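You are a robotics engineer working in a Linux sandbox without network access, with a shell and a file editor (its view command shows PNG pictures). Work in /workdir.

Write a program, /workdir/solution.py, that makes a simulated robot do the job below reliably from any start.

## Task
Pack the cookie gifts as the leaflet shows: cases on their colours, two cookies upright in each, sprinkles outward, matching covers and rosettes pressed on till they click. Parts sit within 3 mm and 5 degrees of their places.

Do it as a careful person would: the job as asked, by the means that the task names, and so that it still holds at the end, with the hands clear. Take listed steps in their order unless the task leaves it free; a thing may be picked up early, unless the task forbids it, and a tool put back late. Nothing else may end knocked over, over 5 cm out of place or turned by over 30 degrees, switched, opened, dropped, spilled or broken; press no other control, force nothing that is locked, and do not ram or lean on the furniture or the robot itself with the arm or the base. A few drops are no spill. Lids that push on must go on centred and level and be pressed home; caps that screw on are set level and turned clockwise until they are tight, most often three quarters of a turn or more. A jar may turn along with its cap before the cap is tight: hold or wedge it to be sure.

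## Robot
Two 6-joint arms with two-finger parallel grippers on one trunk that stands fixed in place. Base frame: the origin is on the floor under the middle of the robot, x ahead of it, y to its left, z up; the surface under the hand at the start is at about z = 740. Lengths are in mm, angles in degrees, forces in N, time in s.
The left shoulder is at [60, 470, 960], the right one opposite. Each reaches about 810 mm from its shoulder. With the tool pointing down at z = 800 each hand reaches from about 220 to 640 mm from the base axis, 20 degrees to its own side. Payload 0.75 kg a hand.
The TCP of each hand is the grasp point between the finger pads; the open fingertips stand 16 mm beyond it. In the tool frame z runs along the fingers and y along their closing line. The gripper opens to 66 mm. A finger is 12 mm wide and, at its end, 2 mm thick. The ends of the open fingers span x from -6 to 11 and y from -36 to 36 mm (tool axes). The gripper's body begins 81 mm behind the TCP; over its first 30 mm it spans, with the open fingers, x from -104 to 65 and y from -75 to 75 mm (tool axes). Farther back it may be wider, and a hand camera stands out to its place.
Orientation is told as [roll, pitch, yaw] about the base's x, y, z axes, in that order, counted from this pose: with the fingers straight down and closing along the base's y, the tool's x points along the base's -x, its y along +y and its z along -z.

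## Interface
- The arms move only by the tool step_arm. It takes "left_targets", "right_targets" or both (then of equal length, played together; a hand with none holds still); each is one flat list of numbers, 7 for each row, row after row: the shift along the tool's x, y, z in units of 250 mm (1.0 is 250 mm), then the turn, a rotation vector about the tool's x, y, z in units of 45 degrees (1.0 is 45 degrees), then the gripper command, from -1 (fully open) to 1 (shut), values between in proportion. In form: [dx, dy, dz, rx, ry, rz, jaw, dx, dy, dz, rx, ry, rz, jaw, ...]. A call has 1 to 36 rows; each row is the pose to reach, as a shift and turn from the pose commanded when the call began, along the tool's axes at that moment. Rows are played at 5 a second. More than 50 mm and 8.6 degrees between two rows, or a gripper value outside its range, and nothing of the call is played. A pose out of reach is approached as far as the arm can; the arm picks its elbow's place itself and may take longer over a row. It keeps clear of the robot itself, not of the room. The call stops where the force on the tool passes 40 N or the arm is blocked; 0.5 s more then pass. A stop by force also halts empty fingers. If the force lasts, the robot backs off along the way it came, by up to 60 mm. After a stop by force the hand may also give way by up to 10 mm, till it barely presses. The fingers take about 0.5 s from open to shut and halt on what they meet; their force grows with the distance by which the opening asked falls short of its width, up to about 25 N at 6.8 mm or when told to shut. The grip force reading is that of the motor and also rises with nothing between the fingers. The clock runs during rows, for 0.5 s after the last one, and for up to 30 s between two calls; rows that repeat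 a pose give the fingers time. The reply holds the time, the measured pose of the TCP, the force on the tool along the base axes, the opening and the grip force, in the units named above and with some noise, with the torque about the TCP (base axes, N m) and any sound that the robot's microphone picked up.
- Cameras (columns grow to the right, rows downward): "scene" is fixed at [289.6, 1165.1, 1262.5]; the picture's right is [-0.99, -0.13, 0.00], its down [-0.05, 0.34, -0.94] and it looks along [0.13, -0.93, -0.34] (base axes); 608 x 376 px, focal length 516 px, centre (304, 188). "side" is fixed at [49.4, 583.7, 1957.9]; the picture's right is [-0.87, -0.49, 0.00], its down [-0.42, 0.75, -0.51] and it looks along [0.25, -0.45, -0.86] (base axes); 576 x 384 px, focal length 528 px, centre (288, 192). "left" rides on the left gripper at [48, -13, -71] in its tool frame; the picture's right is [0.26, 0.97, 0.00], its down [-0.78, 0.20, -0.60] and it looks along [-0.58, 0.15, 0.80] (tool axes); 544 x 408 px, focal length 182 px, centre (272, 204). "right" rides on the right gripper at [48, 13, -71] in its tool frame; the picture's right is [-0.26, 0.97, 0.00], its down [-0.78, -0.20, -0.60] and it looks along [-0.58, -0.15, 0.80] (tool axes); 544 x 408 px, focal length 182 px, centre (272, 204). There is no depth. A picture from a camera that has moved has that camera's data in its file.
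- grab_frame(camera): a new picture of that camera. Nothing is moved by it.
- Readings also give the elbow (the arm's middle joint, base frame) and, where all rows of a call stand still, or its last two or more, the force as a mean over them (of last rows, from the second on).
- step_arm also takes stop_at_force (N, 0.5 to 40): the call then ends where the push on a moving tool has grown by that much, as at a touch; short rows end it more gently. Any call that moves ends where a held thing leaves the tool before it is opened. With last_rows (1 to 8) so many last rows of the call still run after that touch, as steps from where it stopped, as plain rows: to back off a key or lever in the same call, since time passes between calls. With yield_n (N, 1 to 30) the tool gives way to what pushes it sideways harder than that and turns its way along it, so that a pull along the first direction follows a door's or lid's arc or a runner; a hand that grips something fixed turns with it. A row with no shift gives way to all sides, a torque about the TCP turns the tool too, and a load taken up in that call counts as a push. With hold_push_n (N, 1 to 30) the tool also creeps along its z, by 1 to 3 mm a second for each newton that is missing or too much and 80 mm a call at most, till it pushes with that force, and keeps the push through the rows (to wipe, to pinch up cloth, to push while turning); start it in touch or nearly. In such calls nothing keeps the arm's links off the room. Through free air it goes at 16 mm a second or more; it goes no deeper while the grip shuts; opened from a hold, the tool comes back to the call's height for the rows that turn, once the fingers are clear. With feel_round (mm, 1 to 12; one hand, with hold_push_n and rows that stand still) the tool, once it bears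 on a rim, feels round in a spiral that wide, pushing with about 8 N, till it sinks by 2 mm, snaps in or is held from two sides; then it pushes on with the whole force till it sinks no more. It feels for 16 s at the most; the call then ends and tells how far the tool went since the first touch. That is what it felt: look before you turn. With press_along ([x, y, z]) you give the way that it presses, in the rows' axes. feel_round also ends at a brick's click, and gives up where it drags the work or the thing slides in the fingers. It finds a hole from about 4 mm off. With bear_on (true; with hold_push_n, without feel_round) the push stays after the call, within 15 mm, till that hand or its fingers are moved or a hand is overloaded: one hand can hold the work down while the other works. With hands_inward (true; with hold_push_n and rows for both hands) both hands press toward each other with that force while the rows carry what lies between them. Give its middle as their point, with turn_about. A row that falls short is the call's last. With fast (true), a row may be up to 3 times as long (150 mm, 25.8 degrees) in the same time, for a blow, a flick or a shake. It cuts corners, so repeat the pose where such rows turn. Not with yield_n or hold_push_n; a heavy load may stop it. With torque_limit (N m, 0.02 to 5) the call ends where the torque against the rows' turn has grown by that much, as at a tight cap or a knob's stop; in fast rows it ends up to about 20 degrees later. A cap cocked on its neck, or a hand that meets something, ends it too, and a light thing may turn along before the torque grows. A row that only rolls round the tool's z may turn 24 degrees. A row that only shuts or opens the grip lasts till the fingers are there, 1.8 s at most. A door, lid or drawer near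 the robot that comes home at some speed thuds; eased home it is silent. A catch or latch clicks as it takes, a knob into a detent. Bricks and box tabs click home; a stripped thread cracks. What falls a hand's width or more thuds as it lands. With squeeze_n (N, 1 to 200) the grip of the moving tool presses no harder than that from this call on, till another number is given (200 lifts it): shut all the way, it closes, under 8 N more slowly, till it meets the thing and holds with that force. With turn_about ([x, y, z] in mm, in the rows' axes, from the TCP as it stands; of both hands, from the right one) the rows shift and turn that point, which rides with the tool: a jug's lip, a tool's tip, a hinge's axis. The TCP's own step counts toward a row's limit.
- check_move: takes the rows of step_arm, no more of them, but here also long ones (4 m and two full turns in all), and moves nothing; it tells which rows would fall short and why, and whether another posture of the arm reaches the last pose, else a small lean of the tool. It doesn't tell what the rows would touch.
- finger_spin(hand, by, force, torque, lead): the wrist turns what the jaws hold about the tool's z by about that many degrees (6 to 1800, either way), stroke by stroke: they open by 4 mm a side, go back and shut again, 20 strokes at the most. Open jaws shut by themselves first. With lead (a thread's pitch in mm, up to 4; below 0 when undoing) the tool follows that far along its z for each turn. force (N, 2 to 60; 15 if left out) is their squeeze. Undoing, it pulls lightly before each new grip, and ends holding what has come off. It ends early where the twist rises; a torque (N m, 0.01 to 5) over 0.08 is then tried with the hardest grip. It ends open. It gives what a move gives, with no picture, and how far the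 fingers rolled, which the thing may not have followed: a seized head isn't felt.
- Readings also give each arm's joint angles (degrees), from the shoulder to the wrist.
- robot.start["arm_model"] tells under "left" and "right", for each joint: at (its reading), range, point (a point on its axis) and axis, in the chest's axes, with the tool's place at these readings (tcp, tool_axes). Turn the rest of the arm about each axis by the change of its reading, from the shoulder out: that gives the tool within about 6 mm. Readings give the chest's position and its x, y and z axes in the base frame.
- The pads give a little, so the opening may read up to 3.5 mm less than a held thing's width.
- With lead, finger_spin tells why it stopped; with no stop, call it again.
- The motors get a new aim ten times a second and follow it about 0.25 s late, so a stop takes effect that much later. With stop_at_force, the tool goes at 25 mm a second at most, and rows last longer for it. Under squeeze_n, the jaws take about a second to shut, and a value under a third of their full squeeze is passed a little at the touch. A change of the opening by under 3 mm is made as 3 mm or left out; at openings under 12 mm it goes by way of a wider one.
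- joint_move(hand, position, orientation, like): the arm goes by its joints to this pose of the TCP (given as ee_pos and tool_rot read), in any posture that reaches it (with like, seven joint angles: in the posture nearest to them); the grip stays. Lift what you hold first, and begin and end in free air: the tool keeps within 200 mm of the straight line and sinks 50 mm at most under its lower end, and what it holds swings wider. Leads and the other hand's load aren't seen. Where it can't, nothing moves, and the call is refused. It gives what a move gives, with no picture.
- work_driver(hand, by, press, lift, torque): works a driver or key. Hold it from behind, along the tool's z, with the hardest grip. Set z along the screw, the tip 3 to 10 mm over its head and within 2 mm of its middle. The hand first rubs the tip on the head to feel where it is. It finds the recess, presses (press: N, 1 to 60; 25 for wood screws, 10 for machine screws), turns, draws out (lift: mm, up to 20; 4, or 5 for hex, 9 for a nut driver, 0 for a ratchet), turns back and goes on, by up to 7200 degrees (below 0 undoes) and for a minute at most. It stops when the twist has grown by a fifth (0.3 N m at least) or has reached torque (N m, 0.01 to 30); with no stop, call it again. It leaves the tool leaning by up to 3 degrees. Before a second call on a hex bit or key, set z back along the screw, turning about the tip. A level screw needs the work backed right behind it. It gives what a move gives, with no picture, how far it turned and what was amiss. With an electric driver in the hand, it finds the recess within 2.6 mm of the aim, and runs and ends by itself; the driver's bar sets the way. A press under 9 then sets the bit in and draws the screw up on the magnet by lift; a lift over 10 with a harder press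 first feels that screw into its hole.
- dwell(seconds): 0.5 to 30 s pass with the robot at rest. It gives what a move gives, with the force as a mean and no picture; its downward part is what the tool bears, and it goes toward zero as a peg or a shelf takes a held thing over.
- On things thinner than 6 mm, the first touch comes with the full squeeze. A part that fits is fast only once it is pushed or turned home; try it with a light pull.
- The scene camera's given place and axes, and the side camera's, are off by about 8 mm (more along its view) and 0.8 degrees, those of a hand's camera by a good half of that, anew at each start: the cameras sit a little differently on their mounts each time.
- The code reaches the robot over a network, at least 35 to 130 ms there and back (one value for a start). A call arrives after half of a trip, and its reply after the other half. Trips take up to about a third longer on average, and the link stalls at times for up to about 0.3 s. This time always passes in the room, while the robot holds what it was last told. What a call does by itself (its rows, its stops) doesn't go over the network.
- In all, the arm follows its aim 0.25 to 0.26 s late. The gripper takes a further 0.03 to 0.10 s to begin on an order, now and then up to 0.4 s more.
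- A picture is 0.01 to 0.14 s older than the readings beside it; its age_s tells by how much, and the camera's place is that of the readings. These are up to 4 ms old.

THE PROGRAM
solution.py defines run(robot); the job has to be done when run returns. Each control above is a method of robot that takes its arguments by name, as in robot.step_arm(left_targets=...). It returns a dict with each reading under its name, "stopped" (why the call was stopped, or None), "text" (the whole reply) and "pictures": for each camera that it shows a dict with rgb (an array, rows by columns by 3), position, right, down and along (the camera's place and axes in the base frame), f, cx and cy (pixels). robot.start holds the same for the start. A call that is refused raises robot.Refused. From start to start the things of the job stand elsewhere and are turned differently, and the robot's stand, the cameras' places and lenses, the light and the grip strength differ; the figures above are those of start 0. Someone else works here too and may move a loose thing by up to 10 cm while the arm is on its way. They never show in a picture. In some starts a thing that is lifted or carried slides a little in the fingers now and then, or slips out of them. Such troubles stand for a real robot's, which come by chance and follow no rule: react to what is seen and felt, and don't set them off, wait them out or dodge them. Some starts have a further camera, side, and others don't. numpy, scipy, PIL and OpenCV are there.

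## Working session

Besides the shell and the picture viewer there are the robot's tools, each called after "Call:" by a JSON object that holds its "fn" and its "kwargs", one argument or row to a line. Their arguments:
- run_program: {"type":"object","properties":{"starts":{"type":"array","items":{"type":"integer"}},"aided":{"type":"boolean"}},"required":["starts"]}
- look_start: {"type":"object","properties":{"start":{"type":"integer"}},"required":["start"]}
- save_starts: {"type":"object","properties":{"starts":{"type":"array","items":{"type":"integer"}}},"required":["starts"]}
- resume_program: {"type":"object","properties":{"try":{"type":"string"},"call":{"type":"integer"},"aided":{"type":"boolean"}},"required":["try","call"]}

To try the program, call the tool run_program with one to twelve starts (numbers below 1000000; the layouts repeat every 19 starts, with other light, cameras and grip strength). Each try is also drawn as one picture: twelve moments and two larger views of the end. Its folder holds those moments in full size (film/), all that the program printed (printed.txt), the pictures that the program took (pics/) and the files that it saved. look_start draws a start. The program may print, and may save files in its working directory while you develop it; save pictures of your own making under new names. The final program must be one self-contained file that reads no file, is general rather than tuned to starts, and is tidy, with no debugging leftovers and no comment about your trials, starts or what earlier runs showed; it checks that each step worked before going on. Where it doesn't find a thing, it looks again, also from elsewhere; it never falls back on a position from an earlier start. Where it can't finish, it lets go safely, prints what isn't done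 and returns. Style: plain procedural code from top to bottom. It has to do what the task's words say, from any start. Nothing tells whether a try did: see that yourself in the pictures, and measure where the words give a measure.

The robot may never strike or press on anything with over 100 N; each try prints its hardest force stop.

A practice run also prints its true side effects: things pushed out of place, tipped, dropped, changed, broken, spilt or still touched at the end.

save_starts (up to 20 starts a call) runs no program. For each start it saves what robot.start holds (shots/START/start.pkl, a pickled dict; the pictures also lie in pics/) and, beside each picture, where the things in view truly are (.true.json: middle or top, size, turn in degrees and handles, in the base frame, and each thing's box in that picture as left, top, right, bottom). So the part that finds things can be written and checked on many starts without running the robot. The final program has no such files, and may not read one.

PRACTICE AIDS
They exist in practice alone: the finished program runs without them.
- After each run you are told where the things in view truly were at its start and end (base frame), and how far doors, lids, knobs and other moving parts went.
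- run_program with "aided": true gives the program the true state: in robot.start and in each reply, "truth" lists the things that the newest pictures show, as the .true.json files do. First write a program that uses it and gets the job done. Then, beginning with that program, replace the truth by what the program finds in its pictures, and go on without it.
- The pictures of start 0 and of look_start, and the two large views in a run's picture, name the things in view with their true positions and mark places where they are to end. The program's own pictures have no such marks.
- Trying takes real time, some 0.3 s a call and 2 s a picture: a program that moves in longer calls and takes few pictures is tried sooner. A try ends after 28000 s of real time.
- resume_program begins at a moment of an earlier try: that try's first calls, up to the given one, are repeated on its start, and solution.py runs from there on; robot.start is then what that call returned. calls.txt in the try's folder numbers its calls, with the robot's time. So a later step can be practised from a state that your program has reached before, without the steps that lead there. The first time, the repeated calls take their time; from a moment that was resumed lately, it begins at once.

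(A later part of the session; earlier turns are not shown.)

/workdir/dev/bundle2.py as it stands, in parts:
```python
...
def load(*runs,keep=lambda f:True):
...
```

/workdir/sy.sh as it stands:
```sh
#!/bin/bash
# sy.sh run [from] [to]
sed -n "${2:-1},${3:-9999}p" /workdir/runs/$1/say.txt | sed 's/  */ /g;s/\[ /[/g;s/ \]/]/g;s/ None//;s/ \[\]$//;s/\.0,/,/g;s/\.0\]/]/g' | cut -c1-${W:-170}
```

Call:
{"fn": "run_program", "kwargs": {
  "starts": [19,20,21,22,23,24,29,30],
  "aided": true
}}

```text
start 19: the program ran to its end; ended at 740 s after 512 calls; force stops 0; side effects: none; picture: runs/022_start19/film.png
truly, at the start (base frame, mm): gift display stand middle [485.0, -20.0, 758.0], turned -90.0 degrees; pink cookie case middle [310.0, -136.0, 760.0], turned 87.0 degrees; gift cookie middle [459.0, 210.0, 780.0], turned -90.0 degrees; gift cookie middle [459.0, -250.0, 780.0], turned -90.0 degrees; red cookie case middle [583.0, -55.0, 760.0], turned -116.0 degrees; gift cookie middle [495.0, 210.0, 780.0], turned -90.0 degrees; gift cookie middle [495.0, -250.0, 780.0], turned -90.0 degrees; teal cookie case middle [387.0, 66.0, 760.0], turned -29.0 degrees; gift cookie middle [531.0, 210.0, 780.0], turned -90.0 degrees; gift cookie middle [531.0, -250.0, 780.0], turned -90.0 degrees; pink striped cover middle [592.0, -382.0, 774.0], turned -45.0 degrees; gold rosette middle [628.0, 270.0, 755.0], turned -71.0 degrees; red striped cover middle [345.0, -309.0, 774.0], turned -42.0 degrees; gold rosette middle [334.0, 349.0, 755.0], turned 25.0 degrees; teal striped cover middle [317.0, -407.0, 774.0], turned -73.0 degrees; gold rosette middle [377.0, 269.0, 755.0], turned 8.0 degrees
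truly, at the end (base frame, mm): gift display stand middle [483.0, -22.0, 758.0], turned -86.0 degrees; pink cookie case middle [477.0, 70.0, 772.0], turned -86.0 degrees; gift cookie middle [463.0, 70.0, 791.0], turned -86.0 degrees; gift cookie middle [476.0, -119.0, 791.0], turned -88.0 degrees; red cookie case middle [483.0, -23.0, 772.0], turned -87.0 degrees; gift cookie middle [469.0, -23.0, 791.0], turned -87.0 degrees; gift cookie middle [497.0, -23.0, 791.0], turned 94.0 degrees; teal cookie case middle [490.0, -115.0, 772.0], turned -86.0 degrees; gift cookie middle [491.0, 72.0, 791.0], turned 94.0 degrees; gift cookie middle [504.0, -114.0, 791.0], turned 92.0 degrees; pink striped cover middle [477.0, 70.0, 803.0], turned 94.0 degrees; gold rosette middle [490.0, -115.0, 832.0], turned -88.0 degrees; red striped cover middle [483.0, -23.0, 803.0], turned -87.0 degrees; gold rosette middle [477.0, 70.0, 832.0], turned 6.0 degrees; teal striped cover middle [490.0, -115.0, 803.0], turned -86.0 degrees; gold rosette middle [483.0, -23.0, 832.0], turned 4.0 degrees

start 20: the program ran to its end; ended at 854 s after 633 calls; force stops 0; side effects: none; picture: runs/022_start20/film.png
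truly, at the start (base frame, mm): gift display stand middle [544.0, 103.0, 758.0], turned 114.0 degrees; pink cookie case middle [307.0, -10.0, 760.0], turned 78.0 degrees; gift cookie middle [459.0, 310.0, 780.0], turned -90.0 degrees; gift cookie middle [459.0, -150.0, 780.0], turned -90.0 degrees; red cookie case middle [356.0, 209.0, 760.0], turned -170.0 degrees; gift cookie middle [495.0, 310.0, 780.0], turned -90.0 degrees; gift cookie middle [495.0, -150.0, 780.0], turned -90.0 degrees; teal cookie case middle [379.0, 107.0, 760.0], turned 125.0 degrees; gift cookie middle [531.0, 310.0, 780.0], turned -90.0 degrees; gift cookie middle [531.0, -150.0, 780.0], turned -90.0 degrees; pink striped cover middle [448.0, -349.0, 774.0], turned 90.0 degrees; gold rosette middle [348.0, 350.0, 755.0], turned -16.0 degrees; red striped cover middle [603.0, -236.0, 774.0], turned -16.0 degrees; gold rosette middle [646.0, 468.0, 752.0], turned -41.0 degrees; teal striped cover middle [322.0, -337.0, 774.0], turned 40.0 degrees; gold rosette middle [626.0, 346.0, 755.0], turned 20.0 degrees
truly, at the end (base frame, mm): gift display stand middle [539.0, 96.0, 758.0], turned 110.0 degrees; pink cookie case middle [570.0, 9.0, 772.0], turned 110.0 degrees; gift cookie middle [495.0, 178.0, 791.0], turned -70.0 degrees; gift cookie middle [557.0, 2.0, 791.0], turned -70.0 degrees; red cookie case middle [538.0, 96.0, 772.0], turned 111.0 degrees; gift cookie middle [550.0, 101.0, 791.0], turned 111.0 degrees; gift cookie middle [525.0, 91.0, 791.0], turned -69.0 degrees; teal cookie case middle [507.0, 183.0, 772.0], turned 110.0 degrees; gift cookie middle [520.0, 190.0, 791.0], turned 111.0 degrees; gift cookie middle [583.0, 12.0, 791.0], turned 110.0 degrees; pink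 striped cover middle [570.0, 9.0, 803.0], turned -70.0 degrees; gold rosette middle [507.0, 183.0, 832.0], turned -26.0 degrees; red striped cover middle [538.0, 96.0, 803.0], turned 111.0 degrees; gold rosette middle [538.0, 96.0, 832.0], turned -69.0 degrees; teal striped cover middle [507.0, 183.0, 803.0], turned -69.0 degrees; gold rosette middle [570.0, 9.0, 832.0], turned -26.0 degrees

start 21: the program ran to its end; ended at 923 s after 604 calls; force stops 0; side effects: none; picture: runs/022_start21/film.png
truly, at the start (base frame, mm): gift display stand middle [482.0, -92.0, 758.0], turned -89.0 degrees; pink cookie case middle [316.0, -189.0, 760.0], turned -121.0 degrees; gift cookie middle [453.0, 137.0, 780.0], turned -89.0 degrees; gift cookie middle [460.0, -323.0, 780.0], turned -89.0 degrees; red cookie case middle [581.0, -12.0, 760.0], turned -91.0 degrees; gift cookie middle [489.0, 138.0, 780.0], turned -89.0 degrees; gift cookie middle [496.0, -322.0, 780.0], turned -89.0 degrees; teal cookie case middle [330.0, -83.0, 760.0], turned 104.0 degrees; gift cookie middle [525.0, 138.0, 780.0], turned -89.0 degrees; gift cookie middle [532.0, -322.0, 780.0], turned -89.0 degrees; pink striped cover middle [486.0, -549.0, 771.0], turned 87.0 degrees; gold rosette middle [495.0, 233.0, 755.0], turned 5.0 degrees; red striped cover middle [656.0, -437.0, 772.0], turned -170.0 degrees; gold rosette middle [507.0, 296.0, 755.0], turned 96.0 degrees; teal striped cover middle [344.0, -413.0, 774.0], turned 62.0 degrees; gold rosette middle [299.0, 292.0, 755.0], turned 21.0 degrees
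truly, at the end (base frame, mm): gift display stand middle [483.0, -85.0, 758.0], turned -87.0 degrees; pink cookie case middle [476.0, 6.0, 772.0], turned 94.0 degrees; gift cookie middle [463.0, 3.0, 791.0], turned -87.0 degrees; gift cookie middle [474.0, -176.0, 791.0], turned -87.0 degrees; red cookie case middle [483.0, -85.0, 772.0], turned -87.0 degrees; gift cookie middle [471.0, -85.0, 791.0], turned -87.0 degrees; gift cookie middle [497.0, -83.0, 791.0], turned 94.0 degrees; teal cookie case middle [488.0, -176.0, 772.0], turned 93.0 degrees; gift cookie middle [490.0, 6.0, 791.0], turned 94.0 degrees; gift cookie middle [501.0, -174.0, 791.0], turned 94.0 degrees; pink striped cover middle [476.0, 6.0, 803.0], turned 94.0 degrees; gold rosette middle [483.0, -85.0, 832.0], turned -42.0 degrees; red striped cover middle [483.0, -85.0, 803.0], turned -87.0 degrees; gold rosette middle [488.0, -176.0, 832.0], turned 48.0 degrees; teal striped cover middle [488.0, -176.0, 803.0], turned 93.0 degrees; gold rosette middle [476.0, 6.0, 832.0], turned 3.0 degrees

start 22: the program ran to its end; ended at 1292 s after 1052 calls; force stops 0; side effects: cg rosette is still touched; picture: runs/022_start22/film.png
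truly, at the start (base frame, mm): gift display stand middle [485.0, -70.0, 758.0], turned -90.0 degrees; pink cookie case middle [342.0, -288.0, 760.0], turned -97.0 degrees; gift cookie middle [459.0, 160.0, 780.0], turned -90.0 degrees; gift cookie middle [459.0, -300.0, 780.0], turned -90.0 degrees; red cookie case middle [595.0, -21.0, 760.0], turned -31.0 degrees; gift cookie middle [495.0, 160.0, 780.0], turned -90.0 degrees; gift cookie middle [495.0, -300.0, 780.0], turned -90.0 degrees; teal cookie case middle [322.0, 154.0, 760.0], turned 51.0 degrees; gift cookie middle [531.0, 160.0, 780.0], turned -90.0 degrees; gift cookie middle [531.0, -300.0, 780.0], turned -90.0 degrees; pink striped cover middle [425.0, -535.0, 770.0], turned -95.0 degrees; gold rosette middle [612.0, 265.0, 755.0], turned -2.0 degrees; red striped cover middle [648.0, -362.0, 772.0], turned -117.0 degrees; gold rosette middle [682.0, 210.0, 747.0], turned -115.0 degrees; teal striped cover middle [329.0, -439.0, 774.0], turned 81.0 degrees; gold rosette middle [324.0, 238.0, 755.0], turned 112.0 degrees
truly, at the end (base frame, mm): gift display stand middle [352.0, -2.0, 758.0], turned -92.0 degrees; pink cookie case middle [353.0, 91.0, 772.0], turned -92.0 degrees; gift cookie middle [340.0, 94.0, 791.0], turned -91.0 degrees; gift cookie middle [337.0, -93.0, 791.0], turned -92.0 degrees; red cookie case middle [352.0, -1.0, 772.0], turned -91.0 degrees; gift cookie middle [338.0, -3.0, 790.0], turned -91.0 degrees; gift cookie middle [366.0, -2.0, 791.0], turned 89.0 degrees; teal cookie case middle [350.0, -95.0, 772.0], turned 89.0 degrees; gift cookie middle [366.0, 92.0, 791.0], turned 89.0 degrees; gift cookie middle [364.0, -93.0, 791.0], turned 89.0 degrees; pink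 striped cover middle [353.0, 91.0, 803.0], turned -92.0 degrees; gold rosette middle [612.0, 265.0, 755.0], turned -2.0 degrees; red striped cover middle [352.0, -1.0, 803.0], turned -92.0 degrees; gold rosette middle [682.0, 210.0, 747.0], turned -115.0 degrees; teal striped cover middle [350.0, -95.0, 803.0], turned 88.0 degrees; gold rosette middle [246.0, 486.0, 852.0], turned -178.0 degrees
the rosette 2 does not go into its place
the rosette 2 does not go into its place
the rosette 2 does not go into its place
the rosette 2 does not go into its place
the rosette 2 does not go into its place
the rosette 2 does not go into its place
Gave up: the rosette 2 does not go into its place

start 23: the program ran to its end; ended at 756 s after 538 calls; force stops 0; side effects: cg case pink broken; picture: runs/022_start23/film.png
truly, at the start (base frame, mm): gift display stand middle [533.0, 63.0, 758.0], turned 83.0 degrees; pink cookie case middle [335.0, -3.0, 760.0], turned 89.0 degrees; gift cookie middle [459.0, 310.0, 780.0], turned -90.0 degrees; gift cookie middle [459.0, -150.0, 780.0], turned -90.0 degrees; red cookie case middle [384.0, 261.0, 760.0], turned 132.0 degrees; gift cookie middle [495.0, 310.0, 780.0], turned -90.0 degrees; gift cookie middle [495.0, -150.0, 780.0], turned -90.0 degrees; teal cookie case middle [388.0, 127.0, 760.0], turned 34.0 degrees; gift cookie middle [531.0, 310.0, 780.0], turned -90.0 degrees; gift cookie middle [531.0, -150.0, 780.0], turned -90.0 degrees; pink striped cover middle [322.0, -342.0, 774.0], turned 88.0 degrees; gold rosette middle [297.0, 346.0, 755.0], turned -1.0 degrees; red striped cover middle [665.0, -307.0, 771.0], turned 120.0 degrees; gold rosette middle [630.0, 444.0, 755.0], turned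 -159.0 degrees; teal striped cover middle [386.0, -246.0, 774.0], turned 113.0 degrees; gold rosette middle [444.0, 432.0, 755.0], turned -164.0 degrees
truly, at the end (base frame, mm): gift display stand middle [525.0, 55.0, 758.0], turned 80.0 degrees; pink cookie case middle [508.0, -36.0, 772.0], turned 80.0 degrees; gift cookie middle [529.0, 148.0, 791.0], turned -101.0 degrees; gift cookie middle [495.0, -34.0, 791.0], turned -100.0 degrees; red cookie case middle [525.0, 55.0, 772.0], turned 80.0 degrees; gift cookie middle [538.0, 53.0, 791.0], turned 80.0 degrees; gift cookie middle [511.0, 59.0, 791.0], turned -100.0 degrees; teal cookie case middle [543.0, 146.0, 772.0], turned -100.0 degrees; gift cookie middle [556.0, 145.0, 791.0], turned 79.0 degrees; gift cookie middle [520.0, -38.0, 791.0], turned 79.0 degrees; pink striped cover middle [508.0, -36.0, 803.0], turned 79.0 degrees; gold rosette middle [525.0, 55.0, 832.0], turned -50.0 degrees; red striped cover middle [525.0, 55.0, 803.0], turned 80.0 degrees; gold rosette middle [508.0, -36.0, 832.0], turned 124.0 degrees; teal striped cover middle [543.0, 146.0, 803.0], turned 79.0 degrees; gold rosette middle [543.0, 146.0, 832.0], turned 124.0 degrees

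start 24: the program ran to its end; ended at 318 s after 235 calls; force stops 0; side effects: none; picture: runs/022_start24/film.png
truly, at the start (base frame, mm): gift display stand middle [485.0, -20.0, 758.0], turned -90.0 degrees; pink cookie case middle [582.0, -57.0, 760.0], turned -13.0 degrees; gift cookie middle [459.0, 210.0, 780.0], turned -90.0 degrees; gift cookie middle [459.0, -250.0, 780.0], turned -90.0 degrees; red cookie case middle [349.0, 219.0, 760.0], turned 129.0 degrees; gift cookie middle [495.0, 210.0, 780.0], turned -90.0 degrees; gift cookie middle [495.0, -250.0, 780.0], turned -90.0 degrees; teal cookie case middle [387.0, -47.0, 760.0], turned 38.0 degrees; gift cookie middle [531.0, 210.0, 780.0], turned -90.0 degrees; gift cookie middle [531.0, -250.0, 780.0], turned -90.0 degrees; pink striped cover middle [473.0, -476.0, 770.0], turned 179.0 degrees; gold rosette middle [631.0, 325.0, 755.0], turned 133.0 degrees; red striped cover middle [667.0, -284.0, 770.0], turned -80.0 degrees; gold rosette middle [484.0, 310.0, 755.0], turned -113.0 degrees; teal striped cover middle [306.0, -362.0, 774.0], turned 97.0 degrees; gold rosette middle [645.0, 262.0, 752.0], turned -161.0 degrees
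truly, at the end (base frame, mm): gift display stand middle [352.0, -6.0, 758.0], turned -92.0 degrees; pink cookie case middle [355.0, 85.0, 772.0], turned 88.0 degrees; gift cookie middle [431.0, 209.0, 766.0], turned -90.0 degrees; gift cookie middle [459.0, -250.0, 780.0], turned -90.0 degrees; red cookie case middle [352.0, -5.0, 772.0], turned 88.0 degrees; gift cookie middle [495.0, 210.0, 780.0], turned -90.0 degrees; gift cookie middle [495.0, -250.0, 780.0], turned -90.0 degrees; teal cookie case middle [349.0, -98.0, 772.0], turned 88.0 degrees; gift cookie middle [531.0, 210.0, 780.0], turned -90.0 degrees; gift cookie middle [531.0, -250.0, 780.0], turned -90.0 degrees; pink striped cover middle [473.0, -476.0, 770.0], turned 179.0 degrees; gold rosette middle [631.0, 325.0, 755.0], turned 133.0 degrees; red striped cover middle [667.0, -284.0, 770.0], turned -80.0 degrees; gold rosette middle [484.0, 310.0, 755.0], turned -113.0 degrees; teal striped cover middle [306.0, -362.0, 774.0], turned 97.0 degrees; gold rosette middle [645.0, 262.0, 752.0], turned -161.0 degrees
the teal case has moved
the teal case has moved
stopped in row 6 (left hand): the held thing left the tool; the commanded pose is now the measured one
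the cookie 6 has moved
the fingers missed the cookie 6
the fingers missed the cookie 6
the fingers missed the cookie 6
the fingers missed the cookie 6
Gave up: the fingers missed the cookie 6

start 29: the program ran to its end; ended at 768 s after 545 calls; force stops 0; side effects: none; picture: runs/022_start29/film.png
truly, at the start (base frame, mm): gift display stand middle [426.0, 62.0, 758.0], turned 176.0 degrees; pink cookie case middle [338.0, -142.0, 760.0], turned -80.0 degrees; gift cookie middle [461.0, 222.0, 780.0], turned -90.0 degrees; gift cookie middle [461.0, -238.0, 780.0], turned -90.0 degrees; red cookie case middle [602.0, -35.0, 760.0], turned 8.0 degrees; gift cookie middle [497.0, 222.0, 780.0], turned -90.0 degrees; gift cookie middle [497.0, -238.0, 780.0], turned -90.0 degrees; teal cookie case middle [345.0, 214.0, 760.0], turned -7.0 degrees; gift cookie middle [533.0, 222.0, 780.0], turned -90.0 degrees; gift cookie middle [533.0, -238.0, 780.0], turned -90.0 degrees; pink striped cover middle [532.0, -379.0, 774.0], turned -11.0 degrees; gold rosette middle [348.0, 282.0, 755.0], turned 102.0 degrees; red striped cover middle [655.0, -318.0, 772.0], turned -168.0 degrees; gold rosette middle [483.0, 299.0, 755.0], turned 88.0 degrees; teal striped cover middle [357.0, -335.0, 774.0], turned -141.0 degrees; gold rosette middle [365.0, 340.0, 755.0], turned 127.0 degrees
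truly, at the end (base frame, mm): gift display stand middle [419.0, 60.0, 758.0], turned 169.0 degrees; pink cookie case middle [509.0, 43.0, 772.0], turned -11.0 degrees; gift cookie middle [328.0, 63.0, 791.0], turned -11.0 degrees; gift cookie middle [506.0, 30.0, 791.0], turned -10.0 degrees; red cookie case middle [420.0, 60.0, 772.0], turned 171.0 degrees; gift cookie middle [420.0, 72.0, 791.0], turned 171.0 degrees; gift cookie middle [417.0, 47.0, 791.0], turned -9.0 degrees; teal cookie case middle [329.0, 76.0, 772.0], turned -11.0 degrees; gift cookie middle [331.0, 91.0, 791.0], turned 169.0 degrees; gift cookie middle [512.0, 57.0, 791.0], turned 169.0 degrees; pink striped cover middle [509.0, 43.0, 803.0], turned 170.0 degrees; gold rosette middle [509.0, 43.0, 832.0], turned 125.0 degrees; red striped cover middle [420.0, 60.0, 803.0], turned -9.0 degrees; gold rosette middle [420.0, 60.0, 832.0], turned 126.0 degrees; teal striped cover middle [329.0, 76.0, 803.0], turned 170.0 degrees; gold rosette middle [329.0, 76.0, 832.0], turned 169.0 degrees
the pink case has moved
the pink case has moved

start 30: the program ran to its end; ended at 718 s after 418 calls; force stops 0; side effects: cg case pink broken; cg stand is still touched; cg case teal is still touched; picture: runs/022_start30/film.png
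truly, at the start (base frame, mm): gift display stand middle [407.0, 99.0, 758.0], turned 170.0 degrees; pink cookie case middle [283.0, -143.0, 760.0], turned -127.0 degrees; gift cookie middle [409.0, 360.0, 780.0], turned -90.0 degrees; gift cookie middle [409.0, -100.0, 780.0], turned -90.0 degrees; red cookie case middle [465.0, 236.0, 760.0], turned -96.0 degrees; gift cookie middle [445.0, 360.0, 780.0], turned -90.0 degrees; gift cookie middle [445.0, -100.0, 780.0], turned -90.0 degrees; teal cookie case middle [557.0, 227.0, 760.0], turned 131.0 degrees; gift cookie middle [481.0, 360.0, 780.0], turned -90.0 degrees; gift cookie middle [481.0, -100.0, 780.0], turned -90.0 degrees; pink striped cover middle [452.0, -279.0, 774.0], turned -9.0 degrees; gold rosette middle [373.0, 503.0, 755.0], turned -70.0 degrees; red striped cover middle [562.0, -260.0, 774.0], turned 25.0 degrees; gold rosette middle [416.0, 435.0, 755.0], turned 2.0 degrees; teal striped cover middle [273.0, -267.0, 774.0], turned -76.0 degrees; gold rosette middle [597.0, 379.0, 752.0], turned 161.0 degrees
truly, at the end (base frame, mm): gift display stand middle [286.0, -457.0, 798.0], turned 47.0 degrees; pink cookie case middle [468.0, -486.0, 752.0], turned 167.0 degrees; gift cookie middle [409.0, 360.0, 780.0], turned -90.0 degrees; gift cookie middle [411.0, -102.0, 780.0], turned -89.0 degrees; red cookie case middle [465.0, 236.0, 760.0], turned -96.0 degrees; gift cookie middle [445.0, 360.0, 780.0], turned -90.0 degrees; gift cookie middle [447.0, -101.0, 780.0], turned -89.0 degrees; teal cookie case middle [252.0, 489.0, 849.0], turned 180.0 degrees; gift cookie middle [481.0, 360.0, 780.0], turned -90.0 degrees; gift cookie middle [483.0, -100.0, 780.0], turned -88.0 degrees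; pink striped cover middle [452.0, -279.0, 774.0], turned -9.0 degrees; gold rosette middle [373.0, 503.0, 755.0], turned -70.0 degrees; red striped cover middle [562.0, -260.0, 774.0], turned 25.0 degrees; gold rosette middle [416.0, 435.0, 755.0], turned 2.0 degrees; teal striped cover middle [273.0, -267.0, 774.0], turned -76.0 degrees; gold rosette middle [597.0, 379.0, 752.0], turned 161.0 degrees
the stand is not to be found
the stand is not to be found
the stand is not to be found
the stand is not to be found
the stand is not to be found
the stand is not to be found
Gave up: the stand is not to be found
```

```bash
cd /workdir; cat > tmp/h1.py <<'E'
import pickle,sys,glob
for r in sys.argv[1:]:
    D=pickle.load(open(f'/workdir/runs/{r}/log.pkl','rb'))
    print(r,[(k,str(x[2].get('heard') or '')+' '+str(x[2].get('stopped') or '')[:50]) for k,x in enumerate(D['log'],1) if (x[2].get('heard') and x[2].get('heard')!='snap') or x[2].get('stopped')], 'snaps',sum(x[2].get('heard')=='snap' for x in D['log']))
E
python tmp/h1.py $(cd runs; ls -d 022*); grep -H "closed 4" runs/022*/say.txt | awk '{print $1,$3,$4}' | sed 's/runs.022_start//;s/.say.txt//' | tr '\n' ';'
```

```text
022_start19 [] snaps 6
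022_start20 [] snaps 6
022_start21 [] snaps 6
022_start22 [] snaps 3
022_start23 [(107, 'crack ')] snaps 6
022_start24 [(176, ' stopped in row 6 (left hand): the held thing left ')] snaps 0
022_start29 [] snaps 6
022_start30 [(72, 'crack ')] snaps 0
19:[38] 49.0 22.5;19:[58] 49.0 22.8;19:[90] 49.0 23.1;19:[122] 49.0 22.6;19:[147] 49.0 22.7;19:[333] 46.8 21.9;19:[359] 46.8 22.6;19:[386] 46.8 22.4;19:[504] 49.9 23.2;20:[38] 48.8 26.9;20:[55] 48.8 27.0;20:[71] 48.8 27.0;20:[102] 48.0 26.4;20:[126] 48.8 27.1;20:[162] 48.8 27.0;20:[378] 46.4 25.3;20:[396] 46.4 25.9;20:[442] 46.4 25.0;20:[476] 46.4 25.5;20:[625] 49.8 27.6;21:[67] 48.8 25.4;21:[84] 48.5 25.6;21:[118] 48.8 25.7;21:[142] 48.2 25.8;21:[181] 48.8 25.9;21:[382] 46.6 25.3;21:[400] 46.4 25.3;21:[431] 46.4 25.8;21:[460] 46.4 25.9;21:[477] 46.4 25.3;21:[596] 49.9 26.5;22:[39] 48.8 30.6;22:[71] 46.8 29.1;22:[94] 48.8 30.4;22:[150] 48.4 30.5;22:[167] 48.0 30.7;22:[376] 46.0 30.7;22:[394] 46.0 29.8;22:[425] 46.0 29.8;22:[452] 46.0 29.3;22:[470] 46.0 30.9;23:[41] 47.7 29.9;23:[59] 47.8 31.7;23:[75] 47.8 32.0;23:[107] 45.6 31.0;23:[131] 47.7 32.1;23:[155] 47.5 31.9;23:[338] 45.8 32.3;23:[372] 45.8 32.3;23:[415] 45.8 32.7;23:[530] 49.8 33.1;24:[48] 48.8 25.2;24:[99] 48.8 25.0;24:[124] 48.8 24.9;24:[151] 48.8 25.1;29:[79] 48.4 33.1;29:[103] 48.6 32.4;29:[139] 48.6 32.5;29:[156] 48.6 32.9;29:[347] 45.8 31.7;29:[378] 45.8 32.3;29:[403] 46.0 30.6;29:[420] 45.8 31.9;29:[537] 49.9 32.7;30:[39] 45.8 30.9;30:[72] 44.9 32.0;30:[115] 47.0 30.6;30:[168] 46.4 32.4;30:[221] 46.1 32.7;30:[274] 46.1 33.1;30:[327] 46.1 32.8;30:[380] 46.1 33.0;
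```

```bash
cd /workdir && W=130 ./sy.sh 022_start30 | sed -n '/===== 0/,$p' | head -n 62 | cut -c1-120
```

```text
[30] ===== 0 put_case pink
[30] ROUTE 27 ['pink case']
[30] FETCH pink case right lean 0 [368.26 -208.12] 53
[33] fit pink case [1.3 0.2 -1.1 0. 0. -0.] share 0.98 col 0.75 n 204 
[35] fit pink case [0.1 -0.2 0.1 0. 0. -0.1] share 0.98 col 0.65 n 204 
[38] at grasp [-0.47 -0.68 1.13]
[39] closed 45.8 30.9
[41] held [0.5 -0.2 -0.2 0. -0.4 0.1] share 0.88 col 0.38 n 188 w 45.8
[43] held [0. -0.2 0. 0. -0.1 0.1] share 0.89 col 0.39 n 188 w 45.8
[47] fit pink case [0.5 -0.4 -6.4 0. 0. 0.1] share 0.85 col 0.73 n 204 
[47] ROUTE 27
[47] SLIDE left stand lean 0 27 27
[51] fit stand [-0.4 1. -0.9 0. 0. 0.1] share 0.94 col 0.98 n 383 
[53] fit stand [-0.3 -0.2 -0.1 0. 0. -0.1] share 0.89 col 0.98 n 264 
[55] at grasp [-0.07 -0.99 -0.88]
[56] closed 19.1 33.6
[58] lag [8.6 -6.6 1.6 0.4 0.2 0.9]
[58] slid [-1.2, 10.4, 5.8] [1. -6.2 0.3 -0.2 -0.3 1.2]
[58] true [0. 0. 0.] yaw 0.0 tilt 0
[62] fit stand [0.1 1. 1. 0. -0. -0.4] share 0.99 col 0.97 n 384 
[62] DELIVER pink case right lean 0 cost 0
[66] fit pink case [0. 0. -0.6 0. 0. 0.] share 0.87 col 0.79 n 204 
[68] fit pink case [0.2 -0.4 2.2 0. 0. -0.] share 0.83 col 0.62 n 191 
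[71] at grasp [0.54 0.12 1.11]
[72] closed 44.9 32.0
[74] held [-0.2 -0.1 1.9 0. 0.5 -0.] share 0.61 col 0.38 n 175 w 44.9
[75] lookouts 15 [104, 98, 96]
[77] held [-0. -0.1 0. 0. 0. 0.] share 0.60 col 0.51 n 175 w 44.9
[77] fit stand [2.1 -0.6 -0.3 0. 0. -0.1] share 0.95 col 0.93 n 210 
[85] settled [-0.11 0.83 0.69]
[86] held [-0. -0.1 -0.1 0. 0.1 0.] share 0.67 col 0.48 n 175 w 44.9
[86] fit stand [0.2 0.1 -0.2 0. 0. 0.] share 0.95 col 0.88 n 294 
[86] OFF [-0.9 -0.1 11.2 -0.1 0.2 0.] [-1.1 -0.2 11.4 -0.1 0.2 -0.]
[86] true [-94. 0.6 29.] yaw 0.0 tilt 1
[91] settled [0.14 0.84 0.4]
[92] held [-0. -0.2 -0.2 0. 0.1 0.] share 0.66 col 0.49 n 175 w 44.9
[92] fit stand [0.1 -0.2 -0.1 -0. 0. -0.] share 0.97 col 0.88 n 294 
[92] OFF [-0.8 0.1 11.3 0. 0.3 -0.2] [-0.9 0.2 11.4 0. 0.3 -0.2]
[92] true [-94. 0.6 30.] yaw 0.0 tilt 1
[97] settled [-0.98 -2.08 -0.4]
[98] held [0. -0.1 0. 0. -0.1 0.] share 0.71 col 0.45 n 175 w 44.9
[98] fit stand [0. 0.2 0.1 0. 0. 0.] share 0.97 col 0.88 n 294 
[98] OFF [2.1 -1. 12.4 -0.3 -0.5 -0.1] [2.1 -1.2 12.3 -0.3 -0.5 -0.1]
[98] true [-91. -0.4 30.] yaw 0.0 tilt 1
[100] settled [0.42 0.22 0.28]
[101] held [-0.1 -0.1 0.3 0. 0.1 -0.] share 0.63 col 0.45 n 175 w 44.9
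[101] fit stand [-0.1 -0.2 -0. 0. -0. 0.] share 0.97 col 0.88 n 291 
[101] OFF [-0.4 0.4 12. 0.1 0.1 -0.] [-0.3 0.7 12.1 0.1 0.1 -0.1]
[101] true [-93. 0.6 30.] yaw 0.0 tilt 1
[103] held [0.3 -0.1 -0.1 0. -0.5 0.] share 0.67 col 0.45 n 165 w 44.9
[103] fit stand [-0. 0.1 -0. -0. 0. 0.] share 0.94 col 0.84 n 316 
[103] OFF [0.3 0.2 -2. 0.1 -0.5 -0.1] [0.3 0.1 -2. 0.1 -0.5 -0.1]
[103] true [-93. 0.6 16.] yaw 0.0 tilt 1
[106] PLACED pink case [1.6 -2.4 0. 1.9 1.3 -0.1] share 0.27 col 0.41 n 203
[106] true [-88. -0.5 33.] yaw 0.0 tilt 12
[106] fit pink case [2.5 -3.2 -1.1 0. 0. -0.3] share 0.29 col 0.40 n 192 BAD
[106] fit stand [-2. -1.6 0.1 0. 0. 1.1] share 0.32 col 0.46 n 545 BAD
[106] ===== 1 put_case teal
[106] DELIVER teal case left lean 0 cost 0
[110] fit teal case [0.6 0.2 -1. 0. 0. -0.1] share 0.91 col 0.79 n 204 
[112] fit teal case [0.1 0.1 0.3 0. 0. -0.1] share 0.97 col 0.72 n 204 
[114] at grasp [-0.6 -0.08 1.51]
```

```bash
cd /workdir && python - <<'E'
import pickle
L=pickle.load(open('runs/022_start30/log.pkl','rb'))['log']
print([(k+1,L[k][2].get('right_width')) for k in range(101,106)])
E
W=130 ./sy.sh 022_start22 | sed -n '/===== 12/,$p' | head -n 48 | cut -c1-110; grep "true\|closed" runs/022_start22/say.txt | tail -n 60 | awk 'NR%6==0' | sed 's/  */ /g'
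```

```text
[(102, 44.9), (103, None), (104, 48.7), (105, 48.7), (106, None)]
[499] ===== 12 put_rosette pink
[499] DELIVER rosette 2 left lean 0 cost 0
[503] fit rosette 2 [0.6 -1.3 1.4 0. 0. -7.1] share 0.82 col 0.93 n 78 
[505] fit rosette 2 [0.7 0.3 -1.3 0. 0. 0.4] share 0.82 col 0.95 n 78 
[507] at grasp [-0.09 0.18 0.12]
[508] closed 33.2 31.1
[510] held [-1.2 1.5 2.4 -0. -0.1 0.] share 0.67 col 0.75 n 70 w 33.2
[511] lookouts 15 [128, 113, 113]
[513] held [-1.7 1. 0.7 -0. -0.1 -0.1] share 0.74 col 0.86 n 70 w 33.2
[513] fit pink case [2.8 -3.1 -0.4 -0. 0. -0.3] share 0.65 col 0.94 n 142 
[517] settled [-0.09 0.3 -0.93]
[518] held [-1.5 1.2 0.3 -0. -0. -0.1] share 0.80 col 0.85 n 70 w 33.2
[518] fit pink case [-0. -0.1 0. 0. -0. -0.] share 0.53 col 0.72 n 78 
[518] OFF [0.2 -0.3 10.2 -0.2 -0.3 -0.1] [0.1 -0.3 10.2 -0.2 -0.3 -0.1]
[518] true [0. 0. 40.] yaw 0.0 tilt 4
[520] press 4 [1.9, -2.1, 11.2] [0.1 -0.5 1.2] 
[521] press 8 [-0.7, 1.9, 15] [0.1 -0.6 1.1] 
[522] press 12 [1.4, -1.9, 17] [0.2 -0.7 1.1] 
[523] press 16 [0.1, -1, 19] [0.2 -0.8 1.] 
[524] press 20 [-1.5, 1.7, 19.2] [0.1 -0.8 1.] 
[525] press 24 [1.5, -0.7, 23.3] [0.1 -0.6 0.8] 
[526] press 28 [1.4, -1.6, 26.7] [0.1 -0.6 0.8] 
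[526] NOT HOME
[526] true [0. 0. 30.] yaw 0.0 tilt 4
[529] held [-1.2 1.5 -0.2 -0. -0. -0.1] share 0.73 col 0.86 n 70 w 33.2
[529] fit pink case [-1.4 -0.2 0.6 -0. -0. -0.2] share 0.70 col 0.93 n 169 
[532] settled [-0.09 0.06 0.16]
[533] held [-1.3 1.4 -0.5 -0. -0.1 -0.] share 0.83 col 0.86 n 70 w 33.2
[533] fit pink case [0.1 0.1 -0. 0. 0. -0.] share 0.62 col 0.71 n 77 
[533] OFF [0.1 0.1 8.3 -0.2 -0.2 0.1] [0.3 0.1 8.4 -0.2 -0.2 0.1]
[533] true [1. 0. 39.] yaw 1.0 tilt 3
[535] press 4 [-0.4, 2.1, 6.4] [0.6 -0.1 0.1] 
[536] press 8 [-3, 3, 9.2] [0.5 0.1 -0.1] 
[537] press 12 [0.7, 0.1, 13.3] [0.5 0.1 -0.2] 
[538] press 16 [2.2, -1.7, 16.9] [0.4 0.3 -0.2] 
[539] press 20 [0.4, -0.9, 18.4] [0.4 0.2 -0.2] 
[540] press 24 [-1.4, 1.3, 21.9] [0.5 0.2 -0.3] 
[541] press 28 [0.6, 0.1, 23.8] [0.4 0.3 -0.4] 
[541] NOT HOME
[541] true [0. 0. 30.] yaw 0.0 tilt 4
[544] held [-1.5 1.1 0.7 -0. -0.1 -0.] share 0.70 col 0.87 n 70 w 33.2
[544] fit pink case [0. 0.9 -0.2 0. -0. 0.2] share 0.72 col 0.96 n 136 
[550] settled [0.56 -0.2 -0.97]
[551] held [-1.3 1.3 -0.1 -0. -0. -0.] share 0.77 col 0.88 n 70 w 33.2
[551] fit pink case [-0. -0.2 0.1 0. -0. 0.] share 0.45 col 0.73 n 77 
[551] OFF [-0.5 -0.2 9.9 -0.3 0.1 0.] [-0.7 -0.3 9.8 -0.3 0.1 0.]
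[551] true [1. -1. 39.] yaw 1.0 tilt 3
[556] settled [0.24 0.21 0.36]
[598] closed 32.8 30.7
[641] true [ 0. -0. 39.] yaw 5.0 tilt 3
[698] true [ 1. 2. 50.] yaw 0.0 tilt 3
[733] true [-6. 1.9 58. ] yaw -1.0 tilt 6
[789] closed 33.2 31.0
[830] true [-3. 0.9 52. ] yaw 2.0 tilt 4
[892] closed 32.8 30.5
[943] true [ 0. -0. 29.] yaw 0.0 tilt 0
[1005] true [-2. -0.1 40. ] yaw 1.0 tilt 2
[1049] true [ 0. 0. 29.] yaw 1.0 tilt 2
```

```bash
cd /workdir && W=130 ./sy.sh 022_start24 | sed -n '/===== 3/,$p' | head -n 24 | cut -c1-120; python - <<'E'
import pickle,numpy as np
L=pickle.load(open('/workdir/runs/022_start24/log.pkl','rb'))['log']
for k in range(173,178): r=L[k][2]; print(k+1,L[k][0],r.get('left_ee_pos'),r.get('left_width'),r.get('left_grip_force'),r.get('time'),[ (t['centre'],t['yaw'],t['tilt']) for t in r.get('truth',[]) if 'gift cookie' in t['name'] and t['centre'][1]>100 and t['centre'][0]<480])
E
```

```text
[166] ===== 3 put_cookie pink
[166] DELIVER cookie 6 left lean 0 cost 0
[170] fit rack 2 [0.1 0.9 -1.1 0. 0. -0.1] share 0.71 col 0.97 n 357 
[170] sprinkles [0.14 0.]
[172] fit rack 2 [-0.2 -0.2 0.1 0. 0. -0.2] share 0.69 col 0.99 n 320 
[172] sprinkles [0.17 0.]
[174] at grasp [0.4 -0.62 -1.35]
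[175] closed 7.9 5.1
[176] TROUBLE stopped in row 6 (left hand): the held thing left the tool; the commanded pose is now the measured one 
[176] DROPPED cookie 6 [455.35 215.09 783.04]
[182] fit cookie 6 [8.8 43.5 -37.1 -0.5 -0.1 -19.4] share 0.34 col 0.71 n 436 
[182] DELIVER cookie 6 left lean 0 cost 1
[186] fit cookie 6 [1.9 -3.7 1. -0. -0. 30.8] share 0.49 col 0.97 n 167 
[186] TROUBLE the cookie 6 has moved 
[188] DELIVER cookie 6 left lean 0 cost 0
[192] fit cookie 6 [-0.8 2.6 0. -0. 0. -3.1] share 0.31 col 0.96 n 154 
[192] sprinkles [0. 0.]
[194] fit cookie 6 [-0.1 0.7 -0.2 0. 0. -3.4] share 0.34 col 0.97 n 130 
[194] sprinkles [0. 0.]
[198] at grasp [0.37 -0.42 -3.43]
[199] closed 5.9 0.1
[199] TROUBLE the fingers missed the cookie 6 
[201] DELIVER cookie 6 left lean 0 cost 0
[205] fit cookie 6 [-3.5 -0.6 -1.2 0. 0. -1.1] share 0.41 col 0.97 n 145 
174 step_arm [457.4, 207.4, 810.3] 20.1 0.0 243.4 [([459.0, 210.0, 780.0], -90.0, 90)]
175 step_arm [457.5, 207.4, 810.5] 7.9 5.1 244.3 [([459.0, 210.0, 780.0], -90.0, 90)]
176 step_arm [457.4, 207.2, 840.9] 5.9 0.0 246.6 [([431.0, 209.0, 766.0], -90.0, 141)]
177 step_arm [457.3, 207.1, 840.9] 20.1 0.1 247.5 [([431.0, 209.0, 766.0], -90.0, 141)]
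178 step_arm [460.8, 205.1, 890.5] 20.1 0.1 249.1 [([431.0, 209.0, 766.0], -90.0, 141)]
```

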